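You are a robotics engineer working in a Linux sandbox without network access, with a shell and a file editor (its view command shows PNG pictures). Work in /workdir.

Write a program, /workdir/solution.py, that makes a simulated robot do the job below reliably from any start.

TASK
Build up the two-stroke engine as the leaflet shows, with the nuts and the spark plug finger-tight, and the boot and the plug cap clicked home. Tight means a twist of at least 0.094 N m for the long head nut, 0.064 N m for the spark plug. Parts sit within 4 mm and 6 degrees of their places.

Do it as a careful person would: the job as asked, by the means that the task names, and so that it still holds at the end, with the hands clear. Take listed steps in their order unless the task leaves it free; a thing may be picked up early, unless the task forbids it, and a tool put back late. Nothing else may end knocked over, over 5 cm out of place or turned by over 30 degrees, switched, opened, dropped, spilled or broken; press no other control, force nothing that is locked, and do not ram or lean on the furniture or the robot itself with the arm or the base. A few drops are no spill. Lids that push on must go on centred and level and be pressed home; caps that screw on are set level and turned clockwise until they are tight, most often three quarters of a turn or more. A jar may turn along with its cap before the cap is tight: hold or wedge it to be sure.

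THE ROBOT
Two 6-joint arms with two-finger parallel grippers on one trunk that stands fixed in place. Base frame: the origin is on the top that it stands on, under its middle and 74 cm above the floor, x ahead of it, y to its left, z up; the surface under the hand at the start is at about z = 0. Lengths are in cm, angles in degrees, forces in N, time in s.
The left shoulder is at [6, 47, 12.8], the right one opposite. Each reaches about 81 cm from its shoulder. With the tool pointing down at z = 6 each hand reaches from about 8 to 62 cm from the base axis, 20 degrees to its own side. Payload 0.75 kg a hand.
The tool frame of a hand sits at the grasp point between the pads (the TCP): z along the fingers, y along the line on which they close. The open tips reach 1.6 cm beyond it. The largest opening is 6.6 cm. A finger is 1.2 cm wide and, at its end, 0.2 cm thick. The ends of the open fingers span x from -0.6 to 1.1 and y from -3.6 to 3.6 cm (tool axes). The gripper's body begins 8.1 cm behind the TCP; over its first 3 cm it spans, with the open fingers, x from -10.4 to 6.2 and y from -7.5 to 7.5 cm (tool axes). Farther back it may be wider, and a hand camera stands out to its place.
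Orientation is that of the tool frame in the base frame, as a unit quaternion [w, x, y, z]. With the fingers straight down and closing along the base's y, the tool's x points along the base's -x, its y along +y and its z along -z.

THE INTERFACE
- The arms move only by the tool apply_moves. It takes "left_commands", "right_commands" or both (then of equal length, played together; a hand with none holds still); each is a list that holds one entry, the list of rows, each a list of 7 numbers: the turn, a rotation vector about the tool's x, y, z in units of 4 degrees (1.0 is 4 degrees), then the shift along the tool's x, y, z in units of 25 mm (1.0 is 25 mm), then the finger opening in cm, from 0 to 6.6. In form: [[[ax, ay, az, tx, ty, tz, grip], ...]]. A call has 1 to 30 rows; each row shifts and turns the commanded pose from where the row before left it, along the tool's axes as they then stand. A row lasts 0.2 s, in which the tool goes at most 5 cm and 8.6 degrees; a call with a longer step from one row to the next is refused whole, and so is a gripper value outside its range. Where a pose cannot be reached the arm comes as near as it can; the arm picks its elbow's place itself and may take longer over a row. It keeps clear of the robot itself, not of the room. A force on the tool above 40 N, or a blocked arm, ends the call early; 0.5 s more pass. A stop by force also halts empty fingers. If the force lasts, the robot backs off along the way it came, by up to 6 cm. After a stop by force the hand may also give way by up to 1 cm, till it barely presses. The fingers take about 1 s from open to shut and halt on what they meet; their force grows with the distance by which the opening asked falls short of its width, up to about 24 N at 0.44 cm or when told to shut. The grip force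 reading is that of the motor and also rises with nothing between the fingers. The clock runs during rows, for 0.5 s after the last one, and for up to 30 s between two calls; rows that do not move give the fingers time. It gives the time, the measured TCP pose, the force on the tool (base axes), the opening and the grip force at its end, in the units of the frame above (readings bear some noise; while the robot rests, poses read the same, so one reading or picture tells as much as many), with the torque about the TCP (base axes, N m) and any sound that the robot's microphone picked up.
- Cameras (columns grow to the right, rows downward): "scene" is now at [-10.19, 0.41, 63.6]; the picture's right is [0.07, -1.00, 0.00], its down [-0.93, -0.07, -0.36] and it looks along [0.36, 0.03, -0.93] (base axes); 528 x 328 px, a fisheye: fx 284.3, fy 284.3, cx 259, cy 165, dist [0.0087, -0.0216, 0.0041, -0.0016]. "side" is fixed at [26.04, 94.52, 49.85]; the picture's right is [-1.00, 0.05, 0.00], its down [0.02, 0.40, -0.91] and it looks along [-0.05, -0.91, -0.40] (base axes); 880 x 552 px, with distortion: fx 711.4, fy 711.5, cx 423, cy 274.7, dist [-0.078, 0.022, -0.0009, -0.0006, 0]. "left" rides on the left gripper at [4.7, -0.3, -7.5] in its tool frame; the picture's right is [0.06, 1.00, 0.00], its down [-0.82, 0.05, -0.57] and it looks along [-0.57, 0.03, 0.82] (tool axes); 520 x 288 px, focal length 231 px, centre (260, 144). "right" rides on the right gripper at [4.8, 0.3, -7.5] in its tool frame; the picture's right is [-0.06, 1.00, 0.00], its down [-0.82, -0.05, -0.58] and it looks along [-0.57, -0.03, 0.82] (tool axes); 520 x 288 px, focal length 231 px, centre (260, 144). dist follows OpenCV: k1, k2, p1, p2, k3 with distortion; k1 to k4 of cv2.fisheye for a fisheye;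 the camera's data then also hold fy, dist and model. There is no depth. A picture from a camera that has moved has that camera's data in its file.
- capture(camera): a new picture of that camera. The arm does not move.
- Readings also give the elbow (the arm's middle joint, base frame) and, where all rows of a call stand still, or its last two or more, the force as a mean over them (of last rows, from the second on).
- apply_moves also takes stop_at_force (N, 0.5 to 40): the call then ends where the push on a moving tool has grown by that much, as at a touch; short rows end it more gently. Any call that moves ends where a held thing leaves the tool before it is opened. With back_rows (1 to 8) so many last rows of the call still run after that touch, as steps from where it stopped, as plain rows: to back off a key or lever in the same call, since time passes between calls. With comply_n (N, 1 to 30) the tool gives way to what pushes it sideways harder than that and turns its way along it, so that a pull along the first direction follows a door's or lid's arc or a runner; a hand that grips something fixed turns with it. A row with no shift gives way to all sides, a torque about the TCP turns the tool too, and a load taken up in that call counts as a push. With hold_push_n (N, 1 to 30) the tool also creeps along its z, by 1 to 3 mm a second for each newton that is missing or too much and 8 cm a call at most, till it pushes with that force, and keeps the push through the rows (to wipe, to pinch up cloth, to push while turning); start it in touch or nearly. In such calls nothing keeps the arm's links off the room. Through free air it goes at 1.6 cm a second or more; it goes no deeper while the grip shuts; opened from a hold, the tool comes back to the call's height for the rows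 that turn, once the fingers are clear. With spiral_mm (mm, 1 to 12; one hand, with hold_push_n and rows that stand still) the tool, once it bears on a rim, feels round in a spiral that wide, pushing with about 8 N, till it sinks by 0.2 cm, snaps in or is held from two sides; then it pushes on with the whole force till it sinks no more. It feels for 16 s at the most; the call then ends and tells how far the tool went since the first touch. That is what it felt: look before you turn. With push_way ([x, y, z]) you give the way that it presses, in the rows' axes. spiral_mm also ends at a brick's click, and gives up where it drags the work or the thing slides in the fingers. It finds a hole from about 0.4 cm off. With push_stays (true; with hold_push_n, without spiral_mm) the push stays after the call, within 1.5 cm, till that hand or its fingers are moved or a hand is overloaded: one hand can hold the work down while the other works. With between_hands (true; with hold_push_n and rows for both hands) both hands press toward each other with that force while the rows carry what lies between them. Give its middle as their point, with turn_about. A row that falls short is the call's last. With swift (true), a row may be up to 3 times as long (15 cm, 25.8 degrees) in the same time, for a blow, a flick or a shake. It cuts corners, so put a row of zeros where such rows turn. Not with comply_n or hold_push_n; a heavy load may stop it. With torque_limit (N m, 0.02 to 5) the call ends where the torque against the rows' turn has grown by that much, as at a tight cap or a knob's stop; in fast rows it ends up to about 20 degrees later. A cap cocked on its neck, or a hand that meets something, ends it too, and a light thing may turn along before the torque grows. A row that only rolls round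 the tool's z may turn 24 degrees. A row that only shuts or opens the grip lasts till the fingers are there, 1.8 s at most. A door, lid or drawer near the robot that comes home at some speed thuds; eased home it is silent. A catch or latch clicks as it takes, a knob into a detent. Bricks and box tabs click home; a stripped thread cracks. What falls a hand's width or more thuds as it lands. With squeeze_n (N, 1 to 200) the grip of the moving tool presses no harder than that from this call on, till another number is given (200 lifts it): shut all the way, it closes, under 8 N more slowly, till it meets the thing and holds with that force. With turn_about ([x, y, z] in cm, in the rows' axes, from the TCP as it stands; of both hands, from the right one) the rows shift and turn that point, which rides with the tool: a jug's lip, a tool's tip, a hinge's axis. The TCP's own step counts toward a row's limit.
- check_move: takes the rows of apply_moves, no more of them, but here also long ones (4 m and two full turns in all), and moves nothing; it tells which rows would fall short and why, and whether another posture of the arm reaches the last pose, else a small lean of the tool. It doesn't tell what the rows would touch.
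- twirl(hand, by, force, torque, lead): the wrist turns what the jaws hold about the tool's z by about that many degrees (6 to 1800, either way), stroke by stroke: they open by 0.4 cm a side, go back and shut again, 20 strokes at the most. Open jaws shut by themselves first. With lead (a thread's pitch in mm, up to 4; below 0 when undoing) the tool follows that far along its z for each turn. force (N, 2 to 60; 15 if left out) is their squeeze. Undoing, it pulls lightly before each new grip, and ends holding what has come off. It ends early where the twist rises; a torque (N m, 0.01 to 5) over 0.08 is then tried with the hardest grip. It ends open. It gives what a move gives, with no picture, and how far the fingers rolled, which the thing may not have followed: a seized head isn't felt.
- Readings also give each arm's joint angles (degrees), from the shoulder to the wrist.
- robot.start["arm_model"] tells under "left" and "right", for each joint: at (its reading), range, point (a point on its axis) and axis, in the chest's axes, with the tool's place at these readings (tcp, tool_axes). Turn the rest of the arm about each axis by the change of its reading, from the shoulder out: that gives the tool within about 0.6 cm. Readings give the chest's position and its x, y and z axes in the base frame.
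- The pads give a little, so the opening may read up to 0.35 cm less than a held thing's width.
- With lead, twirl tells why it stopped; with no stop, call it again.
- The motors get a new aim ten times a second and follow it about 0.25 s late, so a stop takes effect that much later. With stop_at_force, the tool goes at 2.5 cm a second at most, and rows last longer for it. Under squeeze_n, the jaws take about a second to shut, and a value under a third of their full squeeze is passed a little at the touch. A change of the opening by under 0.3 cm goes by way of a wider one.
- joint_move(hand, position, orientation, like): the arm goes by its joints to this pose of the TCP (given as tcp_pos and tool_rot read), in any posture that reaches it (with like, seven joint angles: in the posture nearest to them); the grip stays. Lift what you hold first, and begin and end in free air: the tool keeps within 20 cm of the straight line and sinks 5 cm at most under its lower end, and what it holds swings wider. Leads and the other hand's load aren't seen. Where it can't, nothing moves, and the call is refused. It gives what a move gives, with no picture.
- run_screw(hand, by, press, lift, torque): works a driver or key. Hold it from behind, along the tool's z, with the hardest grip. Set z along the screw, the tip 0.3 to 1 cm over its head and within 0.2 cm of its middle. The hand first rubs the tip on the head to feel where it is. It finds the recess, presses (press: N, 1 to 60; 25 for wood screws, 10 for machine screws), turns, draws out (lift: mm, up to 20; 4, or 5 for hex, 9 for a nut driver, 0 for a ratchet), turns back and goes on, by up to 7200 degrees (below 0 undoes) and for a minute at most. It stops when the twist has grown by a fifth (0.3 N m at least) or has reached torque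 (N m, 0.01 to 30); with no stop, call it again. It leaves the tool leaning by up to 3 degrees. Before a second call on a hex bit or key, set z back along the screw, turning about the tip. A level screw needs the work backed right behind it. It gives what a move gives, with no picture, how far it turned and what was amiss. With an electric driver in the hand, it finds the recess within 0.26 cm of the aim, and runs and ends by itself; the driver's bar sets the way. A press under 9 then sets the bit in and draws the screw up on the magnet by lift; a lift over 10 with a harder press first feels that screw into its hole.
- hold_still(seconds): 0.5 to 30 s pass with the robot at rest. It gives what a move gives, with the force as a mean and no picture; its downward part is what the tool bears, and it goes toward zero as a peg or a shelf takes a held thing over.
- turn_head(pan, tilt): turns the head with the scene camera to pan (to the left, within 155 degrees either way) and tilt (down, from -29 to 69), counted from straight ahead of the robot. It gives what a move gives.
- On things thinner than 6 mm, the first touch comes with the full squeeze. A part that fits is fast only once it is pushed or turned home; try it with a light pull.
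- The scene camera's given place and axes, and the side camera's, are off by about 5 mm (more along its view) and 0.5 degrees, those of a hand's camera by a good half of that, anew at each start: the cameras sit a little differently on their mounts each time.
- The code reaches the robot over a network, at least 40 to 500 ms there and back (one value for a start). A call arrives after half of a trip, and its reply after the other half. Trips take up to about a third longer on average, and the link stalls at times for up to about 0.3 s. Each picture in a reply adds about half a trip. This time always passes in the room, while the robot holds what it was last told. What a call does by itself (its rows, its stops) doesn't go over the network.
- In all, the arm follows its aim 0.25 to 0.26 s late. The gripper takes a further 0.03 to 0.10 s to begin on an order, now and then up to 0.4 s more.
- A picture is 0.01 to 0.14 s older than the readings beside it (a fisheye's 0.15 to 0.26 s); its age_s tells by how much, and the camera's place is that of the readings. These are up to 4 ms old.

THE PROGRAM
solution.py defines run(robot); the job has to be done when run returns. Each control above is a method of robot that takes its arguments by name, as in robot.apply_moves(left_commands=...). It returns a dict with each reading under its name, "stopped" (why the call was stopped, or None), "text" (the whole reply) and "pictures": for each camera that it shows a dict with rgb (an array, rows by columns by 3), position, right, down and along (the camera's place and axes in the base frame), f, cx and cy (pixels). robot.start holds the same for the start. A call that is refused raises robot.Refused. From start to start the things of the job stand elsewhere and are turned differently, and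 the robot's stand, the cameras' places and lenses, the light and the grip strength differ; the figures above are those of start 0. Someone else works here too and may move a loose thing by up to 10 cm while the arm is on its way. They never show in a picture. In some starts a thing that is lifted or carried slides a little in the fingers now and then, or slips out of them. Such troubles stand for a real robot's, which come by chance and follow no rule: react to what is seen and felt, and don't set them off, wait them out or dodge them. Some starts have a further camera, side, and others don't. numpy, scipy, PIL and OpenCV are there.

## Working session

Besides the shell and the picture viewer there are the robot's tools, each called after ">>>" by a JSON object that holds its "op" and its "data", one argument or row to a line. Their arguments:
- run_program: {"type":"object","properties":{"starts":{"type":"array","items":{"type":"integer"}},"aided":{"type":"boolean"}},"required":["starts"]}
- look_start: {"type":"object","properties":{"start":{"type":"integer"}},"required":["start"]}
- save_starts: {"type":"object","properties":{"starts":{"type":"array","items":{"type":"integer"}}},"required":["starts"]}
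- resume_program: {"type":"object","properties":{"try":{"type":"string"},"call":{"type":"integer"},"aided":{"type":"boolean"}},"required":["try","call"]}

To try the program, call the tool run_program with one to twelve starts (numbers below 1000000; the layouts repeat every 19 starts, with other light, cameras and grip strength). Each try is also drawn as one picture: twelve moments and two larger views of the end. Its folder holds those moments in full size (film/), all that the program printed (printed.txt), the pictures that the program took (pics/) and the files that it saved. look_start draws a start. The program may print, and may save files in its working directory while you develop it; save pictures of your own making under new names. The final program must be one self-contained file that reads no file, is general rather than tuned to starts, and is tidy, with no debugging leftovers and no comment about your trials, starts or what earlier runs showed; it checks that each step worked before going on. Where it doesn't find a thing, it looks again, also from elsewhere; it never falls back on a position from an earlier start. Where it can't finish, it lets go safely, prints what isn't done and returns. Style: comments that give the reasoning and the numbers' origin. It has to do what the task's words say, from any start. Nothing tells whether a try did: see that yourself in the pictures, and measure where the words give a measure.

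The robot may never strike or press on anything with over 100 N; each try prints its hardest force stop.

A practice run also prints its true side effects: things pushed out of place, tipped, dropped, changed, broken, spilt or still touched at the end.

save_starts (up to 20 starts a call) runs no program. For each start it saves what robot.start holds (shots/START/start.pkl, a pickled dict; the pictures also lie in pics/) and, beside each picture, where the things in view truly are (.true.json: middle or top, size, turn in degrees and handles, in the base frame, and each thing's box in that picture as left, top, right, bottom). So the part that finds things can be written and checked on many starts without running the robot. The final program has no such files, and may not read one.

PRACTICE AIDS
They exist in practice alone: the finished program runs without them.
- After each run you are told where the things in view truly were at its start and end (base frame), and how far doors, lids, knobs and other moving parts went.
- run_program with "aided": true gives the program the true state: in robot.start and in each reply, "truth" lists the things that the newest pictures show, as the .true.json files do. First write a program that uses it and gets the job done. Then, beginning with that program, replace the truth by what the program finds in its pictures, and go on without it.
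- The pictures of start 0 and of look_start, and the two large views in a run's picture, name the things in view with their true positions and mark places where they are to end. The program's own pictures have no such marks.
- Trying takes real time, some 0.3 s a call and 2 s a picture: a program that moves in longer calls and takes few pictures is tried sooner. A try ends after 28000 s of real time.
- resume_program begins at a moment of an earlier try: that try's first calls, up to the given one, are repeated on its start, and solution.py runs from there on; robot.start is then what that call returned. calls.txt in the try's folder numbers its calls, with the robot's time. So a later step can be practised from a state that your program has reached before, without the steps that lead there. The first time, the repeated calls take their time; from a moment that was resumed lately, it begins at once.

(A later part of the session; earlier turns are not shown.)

```bash
cd /workdir; wc -l src/*.py; cat src/f_scene.py
```

```text
   250 src/a_geometry.py
   219 src/b_vision.py
   159 src/c_things.py
    96 src/d_belief.py
   238 src/e_arm.py
   294 src/f_scene.py
   117 src/g_finding.py
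   316 src/h_parts.py
   311 src/i_hands.py
   228 src/j_mating.py
    88 src/k_run.py
  2316 total


# ======================================================================================
# The scene: looking at the things, and moving a hand among them without touching any.
# ======================================================================================

def hand_points():
    """Points on the gripper and a finger, each with the radius that covers the gaps between them."""
    def cover(solid, spacing, radius):
        points = solid.skin(spacing)
        return np.c_[points, np.full(len(points), radius)]
    body = [box(-1.8, 2.1, -7.6, 7.6, -10.3, -7.9, "grey"), box(-3.6, 3.2, -2.3, 2.3, -14, -9, "grey"),
            box(-11, -4, -2.7, 2.7, -14, -11.5, "grey"), box(-9.6, -7, -2.7, 2.7, -11.5, -9.9, "grey"),
            box(-3, 3, -3, 3, -22, -14, "grey")]
    body = [cover(solid, 1.6, 0.8) for solid in body] + [cover(box(2.5, 6.1, -0.9, 0.9, -9.2, -7.2, "grey"), 0.7, 0.3)]
    fine, coarse = cover(FINGERS[1].solids[0], 0.3, 0.1), cover(FINGERS[1].solids[0], 0.8, 0.3)
    return np.vstack(body), np.vstack([fine[fine[:, 2] > -0.2], coarse[coarse[:, 2] <= -0.2],
                                       cover(box(-2.5, 2.5, 0.6, 2.7, -7.5, -4.2, "grey"), 1.1, 0.5)])


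BODY_POINTS, FINGER_POINTS = hand_points()


def hand_at(opening):
    finger = FINGER_POINTS + (0, opening / 2, 0, 0)
    return np.vstack([BODY_POINTS, finger, finger * (1, -1, 1, 1)])


HAND_CORNERS = hand_at(2)[ConvexHull(hand_at(2)[:, :3]).vertices]

# The robot's own fixed parts: the head's mast on its foot, and each arm's base with its box behind.
MAST = Shape([rod(5.3, 0, 7, "grey", edged=False), Solid([(x - 0.16 * z, y, z) for z in (5, 50) for x, y in ring(3)], "grey")], 5)
ARM_BASE = Shape([rod(11.4, 0, 1.5, "grey", sides=8, phase=22.5), rod(7, 0, 8, "grey"), rod(5, 8, 15, "grey"), box(-20, 0, -4.5, 4.5, 0, 5, "grey")], 5)


class Room:
    """The obstacles for one arm at one moment, leaving out some things and, if alone, the other arm."""

    def __init__(self, scene, arm, without=(), alone=False):
        self.arm, self.bench, self.rng = arm, inv(scene.bench.T), scene.rng
        other = scene.other(arm)
        clouds = [place(t.T, t.shape.skin(0.8 if t.shape is LEAFLET else 0.3)) for t in scene.things
                  if t not in (scene.bench, arm.load, *without)]
        wood = BENCH.skin(0.3)
        clouds += [place(scene.bench.T, wood[wood[:, 2] > 1]), MAST.skin(1.0)]
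        clouds += [ARM_BASE.skin(1.0) + a.shoulder * (1, 1, 0) for a in (arm, other)]
        self.tree = cKDTree(np.vstack(clouds))
        self.other = cKDTree(self.points(other, other.q[None], other.width, None)[0][0] + 1000 * alone * Z)

    @staticmethod
    def points(arm, q, opening, load):
        """Points on the forearm, the hand and what it holds (a shape and its pose), with their radii."""
        local = hand_at(opening)
        if load:
            skin = place(load[1], load[0].skin(0.7))
            local = np.vstack([local, np.c_[skin, np.full(len(skin), 0.2)]])
        T, elbow = forward(arm.shoulder, q + arm.errors.value)
        wrist = T[:, :3, 3] - HAND * T[:, :3, 2]
        forearm = elbow[:, None] + (wrist - elbow)[:, None] * np.linspace(0, 1, 13)[:, None]
        points = np.concatenate([local[:, :3] @ np.swapaxes(T[:, :3, :3], 1, 2) + T[:, None, :3, 3], forearm], 1)
        return place(arm.base.value, points), np.r_[local[:, 3], np.full(13, 3.8)]

    def clearance(self, q, opening, load=None, enough=2.5, higher=0, slim=1):
        """The gap between the arm and everything else at each of the joint angles q (n, 6),
        with the table taken to be so much higher, and the points' radii scaled by slim."""
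        points, radii = self.points(self.arm, q, opening, load)
        gap = np.empty(points.shape[:2])
        for part, radius in ((slice(None, -13), 0.8), (slice(-13, None), 3.8)):
            gap[:, part] = self.tree.query(points[:, part], distance_upper_bound=enough + radius)[0]
        on_bench = place(self.bench, points)
        beside = np.maximum(np.maximum(MAT_LOW - on_bench, on_bench - MAT_HIGH)[..., :2].max(-1), 0)
        over_mat = on_bench[..., 2] - MAT_HIGH[2]
        floor = np.minimum(on_bench[..., 2] - np.reshape(higher, (-1, 1)),
                           np.where(beside > 0, np.hypot(beside, np.maximum(over_mat, 0)), over_mat))
        # Walls and doors may stand close beside and behind the robot, so it keeps over its table.
        walls = np.minimum(66 - np.abs(points[..., 1]), points[..., 0] + 22)
        # The robot itself keeps a hand about 8 cm off its own shoulder and the column below.
        column = points - self.arm.shoulder
        column[..., 2] = np.maximum(column[..., 2], 0)
        column = np.where(radii < 1, length(column) - 8.2, np.inf)
        gap = (np.min([gap, floor, walls, column], 0) - np.where(radii < 1, slim, 1) * radii).min(1)
        gap = np.min([gap] + [travel(q, aim) - 4 for aim in self.arm.barred], 0)
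        return np.minimum(np.minimum(gap, enough), self.other.query(points[:, ::5], distance_upper_bound=11)[0].min(1) - 8)

    def route(self, goal, margin):
        """Corners of a way in joint space to goal that keeps the margin, or None. Near its two
        ends it may come as close as they are. It tries straight, then over the top, then at random."""
        arm, rng = self.arm, self.rng
        load = arm.load and (arm.load.shape, arm.load.value)
        ends, opening = np.array([arm.q, goal]), max(arm.width, arm.grip)
        gaps = self.clearance(ends, opening, load, margin)

        def free(a, b):
            q = np.linspace(a, b, 2 + int(travel(a, b) / max(margin, 1.5)))
            away = np.maximum(travel(q[:, None], ends) - 7, 0)
            need = np.minimum(margin, (gaps - 0.25 + 0.2 * away).min(1))
            # On the way it stays over the tallest part, since parts may not be where they were seen.
            higher = np.minimum(0.5 * away.min(1), 7)
            return all((self.clearance(q[i::4], opening, load, margin, higher[i::4]) >= need[i::4]).all()
                       for i in range(min(4, len(q))))

        def lifted(q, height):
            higher = inverse(arm.shoulder, raised(forward(arm.shoulder, q)[0], height))
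            return higher if leeway(higher) > 0 else np.clip(q - (0, 1.3 * height, 0, 0, 0, 0), JOINT_LOW, JOINT_HIGH)

        def shortened(way):
            if len(way) < 3:
                return way
            last = next(i for i in range(len(way) - 1, 0, -1) if i == 1 or free(way[0], way[i]))
            return way[:1] + shortened(way[last:])
        if free(*ends):
            return list(ends)
        trees = [[[q]] for q in ends]
        for attempt in range(400):
            mine, theirs = trees[attempt % 2], trees[1 - attempt % 2]
            if attempt < 8:
                way, target = mine[-1], lifted(mine[0][0], 5 + 6 * (attempt // 2))
            else:
                target = ends[0] + rng.random() * (ends[1] - ends[0]) + rng.normal(size=6) * (20, 25, 25, 20, 20, 25) - (0, 15, 0, 0, 0, 0)
                target = np.clip(target, JOINT_LOW, JOINT_HIGH)
                way = min(mine, key=lambda w: travel(w[-1], target))
                target = way[-1] + (target - way[-1]) * min(1, 30 / travel(way[-1], target))
            if free(way[-1], target):
                mine.append(way + [target])
                for meeting in sorted(theirs, key=lambda w: travel(w[-1], target))[:3]:
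                    if free(target, meeting[-1]):
                        whole = mine[-1] + meeting[::-1]
                        return shortened(whole[::-1] if attempt % 2 else whole)
        return None


def travel(a, b):
    """About how many cm the hand moves between two sets of joint angles."""
    return length((a - b) * (0.9, 0.9, 0.7, 0.4, 0.45, 0.22))


class Scene:
    def __init__(self, robot):
        self.robot, self.belief, self.things, self.rng = robot, Belief(), [], np.random.default_rng(0)
        self.arms = [Arm(robot, side, self.belief) for side in ("left", "right")]
        self.head = Unknown(self.belief, np.eye(4), spread(0.6, 0.5))    # the scene camera
        self.seeming = Unknown(self.belief, np.zeros(6), spread(0, 0))    # how far off a thing only looks
        self.bench = self.crankcase = None
        self.margin = 5.0    # cm that the arms keep off things; less once they are calibrated
        self.mishaps = 0     # in the present step

    def other(self, arm):
        return self.arms[arm is self.arms[0]]

    def add(self, name, shape, T, covariance):
        self.things.append(Thing(self.belief, name, shape, T, covariance))
        return self.things[-1]

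    def floor(self, points):
        """The height of the mat or the table under the points."""
        p = place(inv(self.bench.T), points)[..., :2]
        return self.bench.T[2, 3] + MAT_HIGH[2] * ((p > MAT_LOW[:2]) & (p < MAT_HIGH[:2])).all(-1)

    def move(self, arm, goal, speed=4.5):
        """Take the arm round the obstacles to the joint angles goal, by up to speed cm a row."""
        if arm.adrift:
            arm.sync()
        room = Room(self, arm)
        way = leeway(goal) > -3 and (room.route(goal, self.margin) or room.route(goal, 0.6 * self.margin))
        if not way:
            raise Trouble(f"the {arm.side} arm finds no way")
        path = []
        for a, b in zip(way, way[1:]):
            # Speed up and slow down within about three rows.
            count = 3 + int(max(travel(a, b) / speed, np.abs(a - b).max() / (4 * speed)))
            pace = np.minimum(np.minimum(np.arange(count), np.arange(count)[::-1]) + 0.5, 2.5).cumsum()
            path += list(a + np.outer(pace / pace[-1], b - a))
        arm.follow(path, swift=True)

    def parked(self, arm):
        return travel(arm.q, arm.joints(arm.parking)) < 8

    def park(self, arm):
        if not self.parked(arm):
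            self.move(arm, arm.joints(arm.parking))

    def go(self, arm, T, speed=4.5):
        """Take the tool to the pose T. One arm works at a time, so the other is parked first."""
        self.park(self.other(arm))
        self.move(arm, arm.joints(T), speed)

    def try_look(self, arm, T, wanted=None, fingers=False):
        """Go to T with open jaws and look. None if the arm does not get there: another place may do."""
        try:
            arm.grip = WIDE
            self.go(arm, T)
        except Trouble as trouble:
            print(f"looking round: {trouble}")
            mishap(trouble)
            return None
        return self.look(arm, wanted, fingers)

    def overview(self):
        """A picture from the head, whose camera is off by about 5 mm and half a degree."""
        view = View(self.robot.capture(camera="scene")["pictures"]["scene"])
        self.head.reset(view.T, spread(0.6, 0.5))
        return view

    def look(self, arm, wanted=None, fingers=False):
        """Take a picture with the hand's camera and learn from the known things in it.
        Returns the view, whose scores tell how well each thing was borne out."""
        view = View(self.robot.capture(camera=arm.side)["pictures"][arm.side])
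        self.study(view, arm, wanted, fingers)
        return view

    def study(self, view, arm, wanted=None, fingers=False):
        """Fit the held part, the biggest things in the view, and those wanted; arm None is the head.
        wanted gives for each thing the covariance of how it may have moved."""
        camera, errors = (arm.camera, arm.unknowns) if arm else (lambda: self.head.value, [self.head])
        held, slack = [arm.load] if arm and arm.load else [], dict(wanted or {})
        for thing in held:
            # It may have slid between the pads, swung about them, or rolled if it is round.
            slack[thing] = pivoted(np.diag([0.3, 0.03, 0.35, 1, 5, 1.5]) ** 2, PINCH - thing.value[:3, 3])
            slack[thing][3:, 3:] += np.outer(*[thing.value[:3, 2]] * 2) * 10 ** 2 * (len(KINDS[thing.name].turns) > 2)

        def jaw(side):
            return inv(arm.mount.value) @ pose((0, side * arm.width / 2, 0))

        def seen(thing):
            return inv(arm.mount.value) @ thing.value if thing in held else inv(camera()) @ thing.T

        def size(thing):
            middle = place(seen(thing), thing.shape.middle)
            return thing.shape.radius / length(middle) * view.inside(view.project(middle), -60)

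        def hiding(thing):
            return ([(FINGERS[side], jaw(side)) for side in FINGERS if arm]
                    + [(t.shape, seen(t)) for t in self.things if t is not thing])
        for side in FINGERS if fingers else ():
            self.measure(view, FINGERS[side], lambda: jaw(side), [arm.mount], [])
        # Big, well-known things come first: they fix the camera for the small ones.
        rest = sorted((t for t in self.things if t not in (self.crankcase, self.bench, *slack)), key=size)
        landmarks = [self.crankcase, self.bench] + [t for t in rest[::-1][:4] if size(t) > 0.03]
        for thing in dict.fromkeys([*held, *landmarks, *slack]):
            thing.loosen(spread(0.005, 0.01) * (thing is not self.bench))
            unknowns = [thing, arm.mount] if thing in held else [thing, *errors]
            view.scores[thing] = self.measure(view, thing.shape, lambda: seen(thing), unknowns, hiding(thing), slack.get(thing))
        view.T = camera()
        view.on_bench = inv(self.bench.T) @ view.T
        view.fingers = [(FINGERS[side], jaw(side)) for side in FINGERS if arm]

    def measure(self, view, shape, seen, unknowns, others, slack=None):
        """Fit a shape whose pose in the camera's frame is seen(), and learn from it. Returns the share
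        of its outline that was found. With slack, the first unknown is also taken to have jumped,
        and that is believed if it fits clearly better."""
        def chain():
            return nudged(seen(), self.seeming.value)
        # Blur and glints shift an outline by up to a pixel, so a small thing's size tells little of its distance.
        line = np.r_[place(seen(), shape.middle), 0, 0, 0]
        line *= 0.8 * length(line) / (view.f[0] * shape.radius) * (shape.radius < SMALL)
        self.seeming.reset(np.zeros(6), np.outer(line, line))
        unknowns = [*unknowns, self.seeming]
        score, d, H = self.fit(view, shape, chain, unknowns, others, 20)
        if slack is not None:
            before = self.belief.covariance.copy()
            unknowns[0].loosen(slack)
            jumped = self.fit(view, shape, chain, unknowns, others, 0)
            if jumped[0] > max(score + 0.05, 0.25):
                say('    jumped',unknowns[0].name,round(score,2),round(jumped[0],2),jumped[1])
                score, d, H = jumped
            else:
                self.belief.covariance = before
        if score > 0.25:
            self.belief.learn(chain, unknowns, d, H)
        return score

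    def fit(self, view, shape, chain, unknowns, others, caution):
        """The score, nudge and information of the best fit within the present doubt. Short outlines
        match by chance: it takes 25 pixels, and caution pixels for each pixel of doubt."""
        outline = Outline(view, shape, chain(), others, 800)
        if outline.weight.sum() < 25:
            return 0.0, None, None
        T, _, covariance = self.belief.linear(chain, unknowns)
        information = np.linalg.inv(covariance)
        J = outline.misfit(T, 1)[2]
        doubt = np.sqrt(np.average(((J @ covariance) * J).sum(1), weights=outline.weight))
        if outline.weight.sum() < caution * doubt:
            return 0.0, None, None
        starts = [np.zeros(6)]
        if doubt > 1:
            rough = Outline(view, shape, T, others, 150)
            starts += list(search(lambda d, blur: rough.score(many_nudged(T, d), blur), covariance,
                                  1200 if doubt < 5 else 3000, 3))
        fits = [refine(outline, T, d, information, (2.5, 2, 1.5)) for d in starts]
        d, H = max(fits, key=lambda fit: outline.score(nudged(T, fit[0])) - 0.004 * fit[0] @ information @ fit[0])
        if doubt > 1:
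            outline = Outline(view, shape, nudged(T, d), others, 800)
            d, H = refine(outline, T, d, information, (2, 1.5, 1.5))
        return float(outline.score(nudged(T, d))), d, H
```

```bash
cd /workdir; cat src/j_mating.py
```

```text
# ======================================================================================
# Building a part in. The holes leave under a millimetre of play, about as much as the hand
# misses by, so a part is offered gently, and offered again if it does not go in.
# ======================================================================================

FIRST_TURN = 40    # degrees that a thread is started by before the hand lets go


class Mating:
    """Brings a held part onto its seat. seat() gives that pose, which gets better with each look."""

    def __init__(self, scene, part, seat, move):
        self.scene, self.part, self.arm, self.kind = scene, part, part.hand, KINDS[part.name]
        self.seat, self.turn, self.opening = seat, inv(seat()) @ move.goal, move.leave
        self.aside = np.zeros(6)
        self.tolerance = np.array([self.kind.play / 2] * 2 + [0.12, 0.8, 0.8, 0.5 if len(self.kind.turns) < 3 else 4])

    def tool(self, height):
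        return nudged(raised(self.seat() @ self.turn, height), self.aside) @ inv(self.part.value)

    def height(self):
        return (self.part.T - self.seat())[2, 3]

    def aim(self, height, failures):
        """Hold the part just over height. After two failures the aim spirals out from the middle, and from
        the first on it goes to and fro along the line of sight, where the part's place is least sure."""
        radius, sight = 0.035 * max(failures - 1, 0), unit(self.part.middle - self.arm.camera()[:3, 3])
        self.aside = radius * np.r_[turn(137.5 * failures * Z)[:, 0], 0, 0, 4 * (-1) ** failures]
        self.aside[:2] += 0.13 * (0, 1, -1, 2, -2, 0, 3, -3)[failures % 8] * sight[:2] * (self.part.shape.radius < SMALL)
        e=self.arm.settle(self.tool(height + 0.3), self.part.value[:3, 3], self.tolerance)
        say('  aim',failures,-e)

    def dip(self, height, push):
        """A short way down, by as few joints as will do."""
        self.arm.step(self.tool(height), self.part.value[:3, 3], self.tolerance * (1, 1, 2, 1.5, 1.5, 1.5), push=down(push))

    def lift_off(self, height, failures):
        self.arm.line(self.tool(height + 0.4), 0.5, push=down(0))
        if failures % 2 == 0 or self.kind.pitch:
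            self.part.loosen(spread(0.03, 1))
            watch(self.scene, self.part)

    def lower(self):
        """Down to where the part is let go; wherever it is held up on the way, it is offered anew."""
        kind, level, held_up, failures = self.kind, self.kind.entry, True, 0
        while failures < 14:
            if held_up:
                self.aim(level, failures)
            # The arm presses with about 8 N for each cm that it falls short, so it goes in short stages.
            bottom = max(level - (0.5 if held_up else 1.7), kind.let_go)
            for push in (0, min(2 + failures / 2, 8)):
                if held_up:
                    self.dip(bottom, push)
                else:
                    self.arm.line(self.tool(bottom), 0.5, push=down(push))
                say('  lower',round(bottom,2),push,offset(self.part.T,self.seat()@self.turn))
                if self.height() < bottom + 0.2:
                    break
            level, held_up = min(self.height(), kind.entry), self.height() >= bottom + 0.2
            # If it keeps stopping just short, that is the seat and the height is misjudged.
            if self.part.clicked or level < kind.let_go + min(0.2 + 0.1 * failures, 0.5, (kind.entry - kind.let_go) / 2.5):
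                return
            if held_up:
                failures += 1
                self.lift_off(level, failures)
            else:
                self.aside = np.zeros(6)
        raise Trouble("it does not go on")

    def click(self):
        """Press ever harder till the click is heard; that takes 3 to 10 N."""
        for push in (4, 7, 10, 14, 18):
            if not self.part.clicked:
                self.arm.line(self.tool(min(self.height(), 0.1) - 0.3), 0.5, push=down(push))
                say('  press',push,offset(self.part.T,self.seat()@self.turn),self.part.clicked)
        if not self.part.clicked:
            raise Trouble("it does not click home")

    def start_thread(self):
        """Set the part on, turn it a little, and try with a light pull whether the thread has caught."""
        arm, kind = self.arm, self.kind
        for failures in range(8):
            self.aim(kind.entry, failures)
            self.dip(kind.let_go - 0.15, 0)
            say('  set on',offset(self.part.T,self.seat()@self.turn))
            if self.height() < kind.let_go + 0.5:
                turns = np.linspace(0, FIRST_TURN, 9)[1:]
                arm.follow(arm.joints([screwed(arm.tool(), self.part.T[:3, 3], a) for a in turns]), push=down(4))
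                before = self.height()
                arm.line(raised(arm.tool(), 0.5), 0.25, push=down(0))
                say('  pulled',round(before,2),round(self.height()-before,2))
                if self.height() < before + 0.22:
                    self.part.turned = FIRST_TURN
                    return
            self.lift_off(kind.entry, failures)
        raise Trouble("its thread does not catch")

    def run(self):
        scene, part, kind = self.scene, self.part, self.kind
        scene.go(self.arm, self.tool(kind.entry + 1.5), 3)
        score = watch(scene, part)
        self.arm.line(self.tool(kind.entry + 0.5), 0.5)
        part.loosen(spread(0.02, 0.3))
        if max(score, watch(scene, part)) < 0.25:
            raise Trouble("how it lies in the fingers cannot be made out")
        if kind.pitch:
            self.start_thread()
            T = raised(spun(self.seat(), bearing((inv(self.seat()) @ part.T)[:, 0])), kind.let_go)
        else:
            self.lower()
            T = self.seat() @ self.turn
        if kind.clicks:
            self.click()
        part.built_in = True
        let_go(scene, part, T, spread(0.06, 0.5, 0.05, 1), self.opening)


def check_seated(scene, arm, part, seat):
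    """See that a part sits at its seat, within three quarters of the task's 4 mm and 6 degrees."""
    kind = KINDS[part.name]
    slack, over = spread(0.15, 3, 0.4, 15 if kind.pitch else 2), kind.let_go * bool(kind.pitch)

    def sits():
        gap = inv(seat()) @ part.T
        askew = min(abs((bearing(gap[:, 0]) - yaw + 180) % 360 - 180) for yaw in kind.turns) * (len(kind.turns) < 3)
        say('  seated',gap[:3,3],round(angle(gap[:3,2],Z),1),round(askew,1),tru(part))
        return length(gap[:2, 3]) < 0.3 and gap[2, 3] < over + 0.3 and max(angle(gap[:3, 2], Z), askew) < 4.5
    view = make_out(scene, arm, part, slack, 0.3)
    # A gasket that hangs on the studs is taken down by the next part; a click or a thread is proof enough.
    if not ("gasket" in part.name and (arm or view) or part.clicked or part.turned):
        if view is None:
            scene.things.remove(part)
            raise Trouble("it is not at its seat")
        if part.name == "barrel":
            find_stub(scene, part)
        if not sits():
            make_out(scene, None, part, slack, 0.3, [view])    # one view can mislead
        if kind.clicks or not sits():
            part.built_in = False
            raise Trouble("it does not sit right")
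    say('  ok',sits())
    # It cannot be below its seat; if it seems so, its distance is misjudged.
    part.value = raised(part.T, max((seat() - part.T)[2, 3], 0))


def plan_strokes(scene, part):
    """The arm and lean that can turn a part furthest at a stroke, and the directions of the jaws
    at that stroke's start and end."""
    (height, width, _), closings, best = KINDS[part.name].grips[0], np.arange(0, -360, -5), (0, None)

    def longest(fine, smooth):
        runs = [(next(n for n in range(73) if n == 72 or not fine[(i + n) % 72] or n and not smooth[(i + n) % 72]), i) for i in range(72)]
        return max(runs)

    def merit(count, lean):
        return (5 * count - 5) // 60 * 60 + 200 - 2.5 * abs(lean) + count / 10 + 20 * scene.mishaps * luck if count > 18 else 0
    rooms = [Room(scene, arm, [part], True) for arm in scene.arms]
    for lean, room in itertools.product((0, -8, 8, -15, 15, -22, 22, -30, 30, -40, 40), rooms):
        square, luck = pose(part.T[:3, 3]) @ grip_poses(height, closings, [lean]), scene.rng.random()
        tools = room.arm.within_reach(square)
        q = room.arm.joints(tools)
        # The pads toe in by 6 degrees, so up to that much askew it is still their tips that pinch.
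        fine = (leeway(q) > 1) & (length((tools - square)[:, :3, 2]) < np.radians(5.5))
        smooth = np.abs(q - np.roll(q, 1, 0)).max(1) < 25
        if merit(longest(fine, smooth)[0], lean) > best[0]:
            fine &= room.clearance(q, width + 1.4, enough=0.5) > 0.05
            count, i = longest(fine, smooth)
            if merit(count, lean) > best[0]:
                best = merit(count, lean), (room.arm, lean, closings[i], closings[i] - 5 * count + 5)
    if best[1] is None:
        raise Trouble("no arm can turn it")
    return best[1]


def screw_home(scene, part, seat):
    """Turn a nut or the plug clockwise, stroke by stroke, till it is tight. Most of the way goes quickly,
    in a grip so light that it would slip before it did harm; the end goes slowly, in the full grip."""
    kind = KINDS[part.name]
    (height, width, closings), needed = kind.grips[0], 360 * kind.let_go / kind.pitch
    arm, lean, first, last = plan_strokes(scene, part)
    same, pace = 5 if closings is ROUND else 60, 21 - 0.4 * abs(lean)    # degrees: between like grips; a row
    say('screw',part.name,arm.side,lean,first,last)

    def tools(closings):
        over = kind.let_go * max(1 - part.turned / needed, 0)
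        return arm.within_reach(pose(seat()[:3, 3] + over * Z) @ grip_poses(height, closings, [lean]))

    def stroke(start, end, step, grip, push, **options):
        """The first row only works the jaws."""
        path = arm.joints(tools(np.linspace(start, end, 2 + int(abs(end - start) / step))[1:]))
        ways, arm.grip = np.sign(np.diff(path, axis=0, prepend=[arm.q])), grip
        return arm.send([arm.aim] + [q + arm.lead(q, way, down(push)) for q, way in zip(path, ways)], swift=True, **options)
    at = first - (first - bearing(part.T[:, 0]) - 30) % same
    arm.grip = width + 1.4
    scene.go(arm, arm.within_reach(backed(tools([at])[0], 2.5)))
    scene.look(arm, {part: None})
    arm.line(raised(tools([at])[0], 0.2), 0.7)
    arm.settle(tools([at])[0], PINCH, np.array([0.08, 0.08, 0.15, 1, 1, 3]), 2)
    stops, free, most = 0, True, max(needed, part.turned) + 720
    while stops < 2:
        if part.turned > most:
            raise Trouble("it does not get tight")
        if at - last < 30:
            at, back = at + (first + 2 - at) // same * same, at
            stroke(back, at, 1.2 * pace, width + 1.4, 0)
        # The twist rises by 0.015 N m a degree once the part is seated, and a stop comes 0.25 s late.
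        # The second stop, at a crawl, makes sure of the first.
        quick = free and part.turned < needed - 200
        end, step = (at - (needed - 150 - part.turned), pace) if quick else (at - 30, 2) if stops else (last, 5)
        free = stroke(at, max(end, last), step, width - 0.3 if quick else 0, 3, torque_limit=1.4 * kind.tight)
        if not quick and arm.width < width - 0.4:
            part.turned = 0
            raise Trouble("the jaws find nothing to turn")
        moved = (at - bearing(arm.tool()[:, 1]) + 15) % 360 - 15
        at, part.turned, part.value = at - moved, part.turned + moved, spun(part.T, -moved)
        stops = 0 if free or quick else stops + 1
        say('  turn',quick,free,round(moved),round(part.turned),'w',arm.width,'T',np.array(arm.reply[arm.side+'_ft_torque']),tru(part))
    arm.follow([arm.q], push=down(0))
    arm.jaws(width + 1.4)
    draw_back(arm)
    part.reset(spun(seat(), bearing((inv(seat()) @ part.T)[:, 0])), spread(0.06, 0.5, 0.05, 8))
    # Tight after too few turns may mean a crossed thread, and then the part stands too high.
    seen = make_out(scene, arm, part, spread(0.1, 2, 0.3, 15), 0.3 if part.turned < 0.75 * needed else -1)
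    say('  tight',round(part.turned),(part.T-seat())[:3,3],tru(part))
    if part.turned < 0.75 * needed and (seen is None or (part.T - seat())[2, 3] > 0.3):
        raise Trouble("it is stuck before it is home")
```

```bash
cd /workdir; cat src/i_hands.py; cat src/k_run.py
```

```text
# ======================================================================================
# Choosing a grip. It must do both where the part lies and at its seat; if none does, the
# part is first set down in another way or place, and gripped anew.
# ======================================================================================

def grip_poses(height, closings, leans):
    """The tool in a part's frame, for each direction for the jaws to close in and each lean about it."""
    T = np.tile(pose(height * Z), (len(closings), len(leans), 1, 1))
    T[..., :3, :3] = about(Z, np.array(closings)[:, None] - 90) @ about(Y, np.array(leans)) @ DOWN
    return T.reshape(-1, 4, 4) @ pose(-PINCH)


def grips_on(part):
    """All grips on a part, and its width in each. On a round part one of them closes level."""
    level = bearing(np.cross(part.T[2, :3], Z))
    sets = [(grip_poses(height, np.array(closings) + level * (closings is ROUND), range(-180, 180, 5)), width)
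            for height, width, closings in KINDS[part.name].grips]
    return np.vstack([grips for grips, _ in sets]), np.concatenate([np.full(len(grips), width) for grips, width in sets])


def backed(T, distance):
    """The tool drawn back half upward and half along its fingers."""
    T = np.array(T)
    T[..., :3, 3] += distance * unit(Z - T[..., :3, 2])
    return T


def draw_back(arm):
    """Take the open fingers off the part between them."""
    arm.line(arm.within_reach(backed(arm.tool(), 3)), 0.8, push=down(0))


def screwed(T, axis, degrees):
    """T turned clockwise about the vertical through the point axis."""
    return pose(axis, turn(-degrees * Z)) @ pose(-axis) @ T


def tips_lift(scene, T):
    """How far the tool must be raised for the closed fingertips to stay 2 mm over the mat or table."""
    tips = np.array([(x, y, 1.6) for x in (-0.11, 0.87) for y in (-0.5, 0.5)]) @ np.swapaxes(T[..., :3, :3], -1, -2)
    tips = tips + T[..., None, :3, 3]
    return np.maximum(scene.floor(tips) + 0.2 - tips[..., 2], 0).max(-1)


class Site:
    """Poses that a part may have at its seat or else on the table, and what it costs each arm to hold it
    in each of them by each grip. At first only reach counts; check() adds what the hand would come near."""

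    def __init__(self, scene, rooms, part, poses, grips, widths, seated=False):
        self.rooms, self.part, self.poses, self.seated, kind = rooms, part, poses, seated, KINDS[part.name]
        upward = np.einsum("ni,gij->ngj", poses[:, 2, :3], grips[:, :3, :3])
        usable = (upward[..., 2] < (0.2 if seated else -0.4)) & (np.abs(upward[..., 1]) < 0.4)
        n, g = np.nonzero(usable)
        # With a round part many pairs of pose and grip come to the same; they share one entry.
        marks = ((poses[n] @ grips[g]).reshape(-1, 16) @ scene.rng.normal(size=16)).round(10)
        _, first, entries = np.unique(marks, return_index=True, return_inverse=True)
        self.entry = np.full(usable.shape, -1)
        self.entry[n, g], n, g = entries, n[first], g[first]
        tools, upward, self.widths = poses[n] @ grips[g], upward[n, g], widths[g]
        if seated:
            # The camera looks along the part's axis at a lean of 29 degrees, which shows best where it
            # is sideways. A slim part should be seen a little from the side, too, to show its tilt.
            lean = np.degrees(np.arctan2(upward[:, 0], -upward[:, 2]))
            cost = np.abs(np.abs(lean - 29) - (15 if part.shape.slim else 4)) / 12
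            cost += (np.maximum(np.abs(lean) - 60, 0) + np.maximum(np.abs(lean - 29) - 50, 0)) / 5
            low = raised(tools, kind.let_go)
            self.way = [low, backed(low, 3), raised(tools, kind.entry + 1.5), raised(tools, (kind.entry + kind.let_go) / 2)]
            self.way += [screwed(low, poses[0, :3, 3], share * FIRST_TURN) for share in (0.4, 0.75, 1.1) if kind.pitch]
        else:
            lift = tips_lift(scene, tools)
            tools[:, 2, 3] += lift
            over_floor = (tools[:, 2, :3] @ HAND_CORNERS[:, :3].T - HAND_CORNERS[:, 3]).min(1) + tools[:, 2, 3] - scene.floor(tools[:, :3, 3])
            cost = np.where((lift < 0.56) & (over_floor > -0.1), 5 * lift + 8 * (lift > 0.3) + 6 * np.abs(upward[:, 1]), np.inf)
            self.way = [tools, backed(tools, 1), backed(tools, 3), backed(tools, 6), raised(tools, 5)]
        # After a mishap chance has a say, so that the next try is a different one.
        self.cost = np.full((2, len(tools) + 1), np.inf)
        for costs, arm in zip(self.cost, scene.arms):
            q = np.array([arm.joints(way) for way in self.way])
            spare = leeway(q).min(0) * (np.ptp(q, axis=0).max(-1) < 90)
            costs[:-1] = np.where(spare > 0.5, cost + 8 / np.clip(spare, 0.5, 20) + scene.mishaps * scene.rng.random(len(tools)), np.inf)
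        self.openings = {}

    def costs(self, n=slice(None)):
        """By arm, pose and grip."""
        return self.cost[:, self.entry[n]]

    def check(self, a, n, g):
        """Add the cost of the narrowest gap for one arm, pose and grip. Returns the whole cost."""
        k, room = self.entry[n, g], self.rooms[a]
        if (a, k) not in self.openings:
            tools = np.array([way[k] for way in self.way])
            q = room.arm.joints(tools)

            def gap(opening, slim):
                hand = hand_at(opening)
                own = [self.part.shape.tree.query(place(inv(self.poses[n]) @ T, hand[:, :3]), distance_upper_bound=1.2)[0] - slim * hand[:, 3]
                       for T in ([raised(tools[0], -KINDS[self.part.name].let_go)] if self.seated else tools[:3])]
                # The part itself and its seat are known more exactly than the rest.
                return round(min(np.min(own) + 0.3, room.clearance(q, opening, enough=0.6, slim=slim).min() + 0.2 * self.seated, 0.6), 1)
            openings = np.unique(np.minimum(self.widths[k] + np.array((0.8, 1.3) if self.seated else (0.7, 1.2, 2.4)), WIDE))
            # In a tight spot the hand may do with less than its usual allowance, at a price.
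            for slim, price in ((1, 0), (0.4, 10)):
                widest, self.openings[a, k] = max((gap(opening, slim), opening) for opening in openings)
                if widest > 0.05:
                    break
            self.cost[a, k] += price + 8 * (0.6 - widest) if widest > 0.05 else np.inf
        return self.cost[a, k]

    def opening(self, a, n, g):
        return self.openings[a, self.entry[n, g]]


def resting_places(scene, room, part):
    """Poses in which the part lies firmly on level, free spots, and a cost for how easily each tips."""
    (p, free), foot = table_points(scene, 2.0), min(part.shape.radius + 1, 5)
    free &= np.ptp([scene.floor(p + d) for d in foot * np.array([X, -X, Y, -Y])], axis=0) == 0
    gaps = room.tree.query(p + Z)[0] * free * (np.abs(p[:, :2] - (30, 0)) < (18, 48)).all(1)
    order = np.argsort(3 * scene.rng.random(len(p)) - np.minimum(gaps, foot + 8))
    spots = thinned(p[order[gaps[order] > foot]] * (1, 1, 0), 18)[:9]
    # Of the sides that look the same, the one that is away from the hand comes to lie below.
    below, turns = part.value[2, :3] if part.hand else -part.T[2, :3], KINDS[part.name].turns
    ways = [(min((R @ turn(yaw * Z) for yaw in (ROUND if turns is HEX else turns)), key=lambda R: R[2] @ below), tip)
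            for R, tip in ways_to_lie(part.name) if (tip > 7 or part.shape.slim and abs(R[2, 2]) < 0.2) and R[2, 2] > -0.9]
    options = [(lying(scene, part.shape, turn(yaw * Z) @ R, at), 20 / tip) for R, tip in ways for yaw in range(0, 360, 30) for at in spots]
    options = [(T, cost) for T, cost in options if room.tree.query(place(T, part.shape.skin(1.0)))[0].min() > 1.2]
    return np.reshape([T for T, _ in options], (-1, 4, 4)), np.array([cost for _, cost in options])


@dataclass
class Move:
    arm: Arm
    grip: np.ndarray    # the tool in the part's frame
    width: float
    goal: np.ndarray    # the part's pose at the end
    final: bool         # whether that is its seat
    take: float         # the jaws' openings before and after
    leave: float


def plan_move(scene, part, seat, regrip=False):
    """The best next move for a part that lies somewhere or is held. With regrip it is to be set down."""
    kind, rooms = KINDS[part.name], [Room(scene, arm, [part], True) for arm in scene.arms]
    site = functools.partial(Site, scene, rooms, part)
    ends = np.array([spun(seat, yaw) for yaw in (ROUND if kind.pitch else kind.turns)])
    grips, widths = (inv(part.value)[None], np.array([part.hand.width])) if part.hand else grips_on(part)
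    here = None if part.hand else site(part.T[None], grips, widths)
    holding = np.where([arm is part.hand for arm in scene.arms], 0, np.inf)[:, None, None]

    def cheapest(there, after, check_after):
        """The cost and move from here to there. after() gives what each pose costs from there on, and
        check_after checks this for one pose. Only what looks cheapest so far gets checked."""
        best, patience = (np.inf, None), 600
        while patience > 0:
            total = (here.costs() if here else holding) + there.costs() + after()[:, None]
            a, n, g = np.unravel_index(total.argmin(), total.shape)
            if total[a, n, g] >= best[0] - 0.4:
                break
            cost = here.check(a, 0, g) if here else 0
            cost += there.check(a, n, g) if cost < np.inf else 0
            cost += check_after(n) if cost < np.inf else 0
            if cost < best[0]:
                best = cost, Move(scene.arms[a], grips[g], widths[g], there.poses[n], there.seated,
                                  here and here.opening(a, 0, g), there.opening(a, n, g))
            patience -= 8 if best[1] else 1
        return best
    end = site(ends, grips, widths, True)
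    options = [] if regrip else [cheapest(end, lambda: np.zeros(len(ends)), lambda n: 0)]
    poses, unsteady = resting_places(scene, rooms[0], part) if regrip or options[0][0] > 12 else ((), ())
    if len(poses):
        stage = again = site(poses, grips, widths)
        if part.hand:
            again, end = site(poses, *grips_on(part)), site(ends, *grips_on(part), True)
        # Where even the next grip would not reach the seat, it is best to get the part more upright.
        detour = 30 + np.degrees(np.arccos(poses[:, 2, 2].clip(-1, 1))) / 6

        def after():
            return np.minimum((again.costs() + end.costs().min(1, keepdims=True)).min((0, 2)), detour) + unsteady + 6

        def check_after(n):
            for _ in range(12):
                finish = end.costs()
                second = again.costs(n) + finish.min(1)
                a, g = np.unravel_index(second.argmin(), second.shape)
                cost = again.check(a, n, g) + end.check(a, finish[a, :, g].argmin(), g) if second[a, g] < detour[n] else np.inf
                if cost < second[a, g] + 3 or second[a, g] >= detour[n]:
                    break
            return min(cost, detour[n]) + unsteady[n] + 6
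        options.append(cheapest(stage, after, check_after))
    move = min(options, key=lambda option: option[0], default=(0, None))[1]
    if move is None:
        raise Trouble("no grip can be found")
    say('plan',part.name,move.arm.side,np.array([o[0] for o in options]),'lean %.0f'%np.degrees(np.arctan2(move.grip[2,0],-move.grip[2,2])),'final',move.final,np.array([move.take or 0,move.leave]),'' if move.final else (move.goal[:3,3],round(angle(move.goal[:3,2],Z))))
    return move


# ======================================================================================
# Picking a part up and setting it down.
# ======================================================================================

def approach(scene, part, move):
    """Bring the open hand close over the part, looking twice. False if the part turns out to lie
    differently, so that the grip must be chosen anew."""
    arm, planned = move.arm, part.T @ move.grip
    arm.grip = move.take
    scene.go(arm, backed(planned, 6))
    for last in (False, True):
        q = arm.q
        # From so close a part shows 45 % or more of its outline, and an empty place under 30 %.
        view = make_out(scene, arm, part, spread(0.6, 3, 0.1, 10), 0.15 if part.made_sure else 0.35)
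        if view is None:
            scene.things.remove(part)
            raise Trouble("it is not where it was")
        if part.name == "nut" and last:
            right_way_round(view, part)
        change = offset(part.T @ move.grip, planned)
        if travel(q, arm.q) > 1 or length(change[:3]) > 0.6 or length(change[3:]) > 7:
            part.made_sure = True
            return False
        if not last:
            arm.line(backed(part.T @ move.grip, 2), 1.2)
    return True


def pick(scene, part, move, height):
    """Close the hand that stands over the part on it, and lift it by height."""
    arm, T = move.arm, part.T @ move.grip
    T, part.made_sure = raised(T, tips_lift(scene, T)), False
    arm.line(raised(T, 0.3), 0.7)
    arm.settle(T, PINCH, (0.08, 0.08, 0.06 if part.shape.high[2] < 1 else 0.12, 1, 1, 1))
    if place(part.T, part.shape.points)[:, 2].max() < scene.floor(part.middle) + 0.6:
        # A flat part on the table can only be had with the fingertips on the table.
        arm.line(raised(T, -0.4), 0.3, push=down(1))
    arm.grip = 0
    arm.send([arm.aim] * 3)
    say('  width',arm.width,arm.reply[arm.side+'_grasp_force'],'of',move.width,arm.gap(T,PINCH))
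    # The pads give by up to 0.35 cm.
    if not -0.4 < arm.width - move.width < 0.25:
        raise Trouble(f"the jaws closed to {arm.width} cm")
    # The jaws have centred the part and turned it square to the pads.
    held = inv(arm.tool()) @ part.T
    pinch = held @ move.grip @ pose(PINCH)
    held = pose(pinch[:3, 3] * (1, 0, 1), swing(pinch[:3, 1], Y)) @ pose(-pinch[:3, 3]) @ held
    if part.name == "reed block" and abs(part.T[2, 2]) > 0.9 and (arm.width > 4.39) != (move.width > 4.39):
        # Standing, it hides its wedge, and only the flange's sides of 4.3 and 4.5 cm tell which way it runs.
        say('  quarter turn')
        held = spun(held, 90)
    part.reset(held, pivoted(np.diag([0.08, 0.03, 0.08, 0.8, 1.5, 0.8]) ** 2, PINCH - held[:3, 3]))
    part.hand, part.clicked, arm.load = arm, False, part
    arm.line(raised(arm.tool(), height), 0.8)
    watch(scene, part)


def watch(scene, part):
    """Look at the held part, which tells whether it has slid in the fingers. Returns its score."""
    if part.hand.width < 0.4:
        raise Trouble("it has slipped out")
    score = scene.look(part.hand).scores[part]
    say('  in hand',round(score,2),part.middle,round(angle(part.T[:3,2],Z),1),tru(part),'w',part.hand.width)
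    return score


def let_go(scene, part, T, doubt, opening):
    """Ease off, open the jaws and draw back. The part is expected to end at T."""
    arm = part.hand
    arm.follow([arm.q], push=down(0))
    arm.load, arm.grip, part.hand = None, opening, None
    part.reset(T, pivoted(doubt, T[:3, :3] @ part.shape.middle))
    arm.follow([arm.q], push=down(0))
    draw_back(arm)


def set_down(scene, part, move):
    """Put the held part on the table, pressing just enough to be sure that it is there."""
    arm = part.hand

    def tool(height):
        T = move.goal @ inv(part.value)
        return raised(T, tips_lift(scene, T) + height)
    scene.go(arm, tool(4), 3)
    watch(scene, part)
    arm.line(tool(0.6), 0.7)
    arm.settle(tool(0.5), PINCH, (0.4, 0.4, 0.2, 1, 1, 3), 3)
    arm.line(tool(-0.25), 0.25, push=down(1))
    let_go(scene, part, pose((part.T - move.goal)[:3, 3] * (1, 1, 0)) @ move.goal, spread(0.2, 2, 0.1, 3), move.leave)
    v=scene.look(arm, {part: pivoted(spread(0.5, 3, 0.2, 8), part.T[:3, :3] @ part.shape.middle)})
    say('  set down',round(v.scores[part],2),part.middle,round(angle(part.T[:3,2],Z),1),tru(part,4))


def over_seat(part, seat):
    return length((part.T - seat)[:2, 3]) < 2.5 and (part.T - seat)[2, 3] > -1.5


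def fetch(scene, part, seat, regrip):
    """Get the part into a hand by a grip that will do at its seat. Returns that last move."""
    if part.name == "nut" and not part.hand and abs(part.T[2, 2]) < 0.7:
        look_into(scene, part)
    if part.name == "barrel" and not part.hand:
        find_stub(scene, part)
    for _ in range(12):
        regrip = regrip and part.hand is not None
        move = plan_move(scene, part, seat, regrip)
        if part.hand and move.final:
            return move
        if part.hand:
            set_down(scene, part, move)
        elif approach(scene, part, move):
            # A part that sits badly at its seat has to come off the studs again.
            pick(scene, part, move, max((seat - part.T)[2, 3] + KINDS[part.name].entry + 1.5, 1) if over_seat(part, seat) else 5)
    raise Trouble("it cannot be got into a useful grip")


# ======================================================================================
# The job, in the leaflet's order.
# ======================================================================================

STEPS = ([(name, (0, 0)) for name in ("reed block", "boot", "green gasket", "barrel", "copper gasket", "head")]
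         + [(name, stud) for name in ("washer", "nut") for stud in STUDS] + [("spark plug", (0, 0)), ("plug cap", (0, 0))])


def recover(scene, part, seat):
    """After a mishap, find out whether the part is still held, and draw the working hand clear."""
    scene.mishaps += 1
    reply = scene.robot.hold_still(seconds=1)
    for arm in scene.arms:
        arm.note(reply)
        if arm.load and arm.width < 0.4:
            # What slips out over its seat has most likely slid down onto it.
            T, part.built_in = part.T, over_seat(part, seat())
            arm.load = part.hand = None
            part.reset(spun(seat(), bearing(T[:, 0])) if part.built_in else T, spread(0.1, 1, 0.1, 3))
            if not part.built_in:
                scene.things.remove(part)
        if arm.load and part.clicked:
            part.built_in = True
            let_go(scene, part, spun(seat(), bearing(part.T[:, 0])), spread(0.06, 0.5, 0.05, 1), arm.width + 1)
        elif arm.load:
            way_out = (seat() - part.T)[2, 3] + KINDS[part.name].entry + 1.5 if over_seat(part, seat()) else 6 - part.middle[2]
            arm.line(raised(arm.tool(), max(way_out, 0)), 0.5, push=down(0))
        elif not scene.parked(arm):
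            arm.jaws(max(arm.width + 1.2, arm.grip))
            if Room(scene, arm).clearance(arm.q[None], arm.grip)[0] < 1.5:
                draw_back(arm)


def build_in(scene, name, stud):
    """One step of the leaflet, tried up to eight times."""
    kind, part, scene.mishaps = KINDS[name], None, 0
    base = next(t for t in scene.things if t.name == kind.on)

    def seat():
        # Nothing on the engine is tilted, so only the place is taken from the part below.
        return pose(place(base.T, np.add(kind.seat, (*stud, 0))), scene.crankcase.T[:3, :3])
    for attempt in range(8):
        try:
            if part not in scene.things:
                if not loose_parts(scene, name):
                    seek(scene, name, part and part.middle)
                part = loose_parts(scene, name)[0]
            arm = None
            if not part.built_in:
                # A fresh grip often helps, but flat parts are hard to get off the table again.
                move = fetch(scene, part, seat(), attempt % 2 == 0 and attempt > 0 and part.shape.high[2] > 1)
                arm = move.arm
                Mating(scene, part, seat, move).run()
            check_seated(scene, arm, part, seat)
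            if kind.pitch:
                screw_home(scene, part, seat)
            return
        except Exception as trouble:    # also a refused call or a fit that breaks down: another try may do
            print(f"{name}: {trouble}")
            mishap(trouble)
            with contextlib.suppress(Trouble, scene.robot.Refused):
                recover(scene, part, seat)
    raise Trouble(f"the {name} could not be built in")


def clear_away(scene):
    """Set down whatever is still held, and take the hands out of the way."""
    for arm in sorted(scene.arms, key=scene.parked):
        with contextlib.suppress(Trouble, scene.robot.Refused):
            if arm.load:
                set_down(scene, arm.load, plan_move(scene, arm.load, scene.crankcase.T, regrip=True))
            scene.park(arm)


def run(robot):
    scene, steps = Scene(robot), list(STEPS)
    try:
        take_stock(scene)
        while steps:
            build_in(scene, *steps[0])
            del steps[0]
        print("The engine is built up.")
    except (Trouble, robot.Refused) as trouble:
        print(f"Stopped, because {trouble}. Not built in: {', '.join(name for name, _ in steps)}.")
    if scene.crankcase:
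        clear_away(scene)
```

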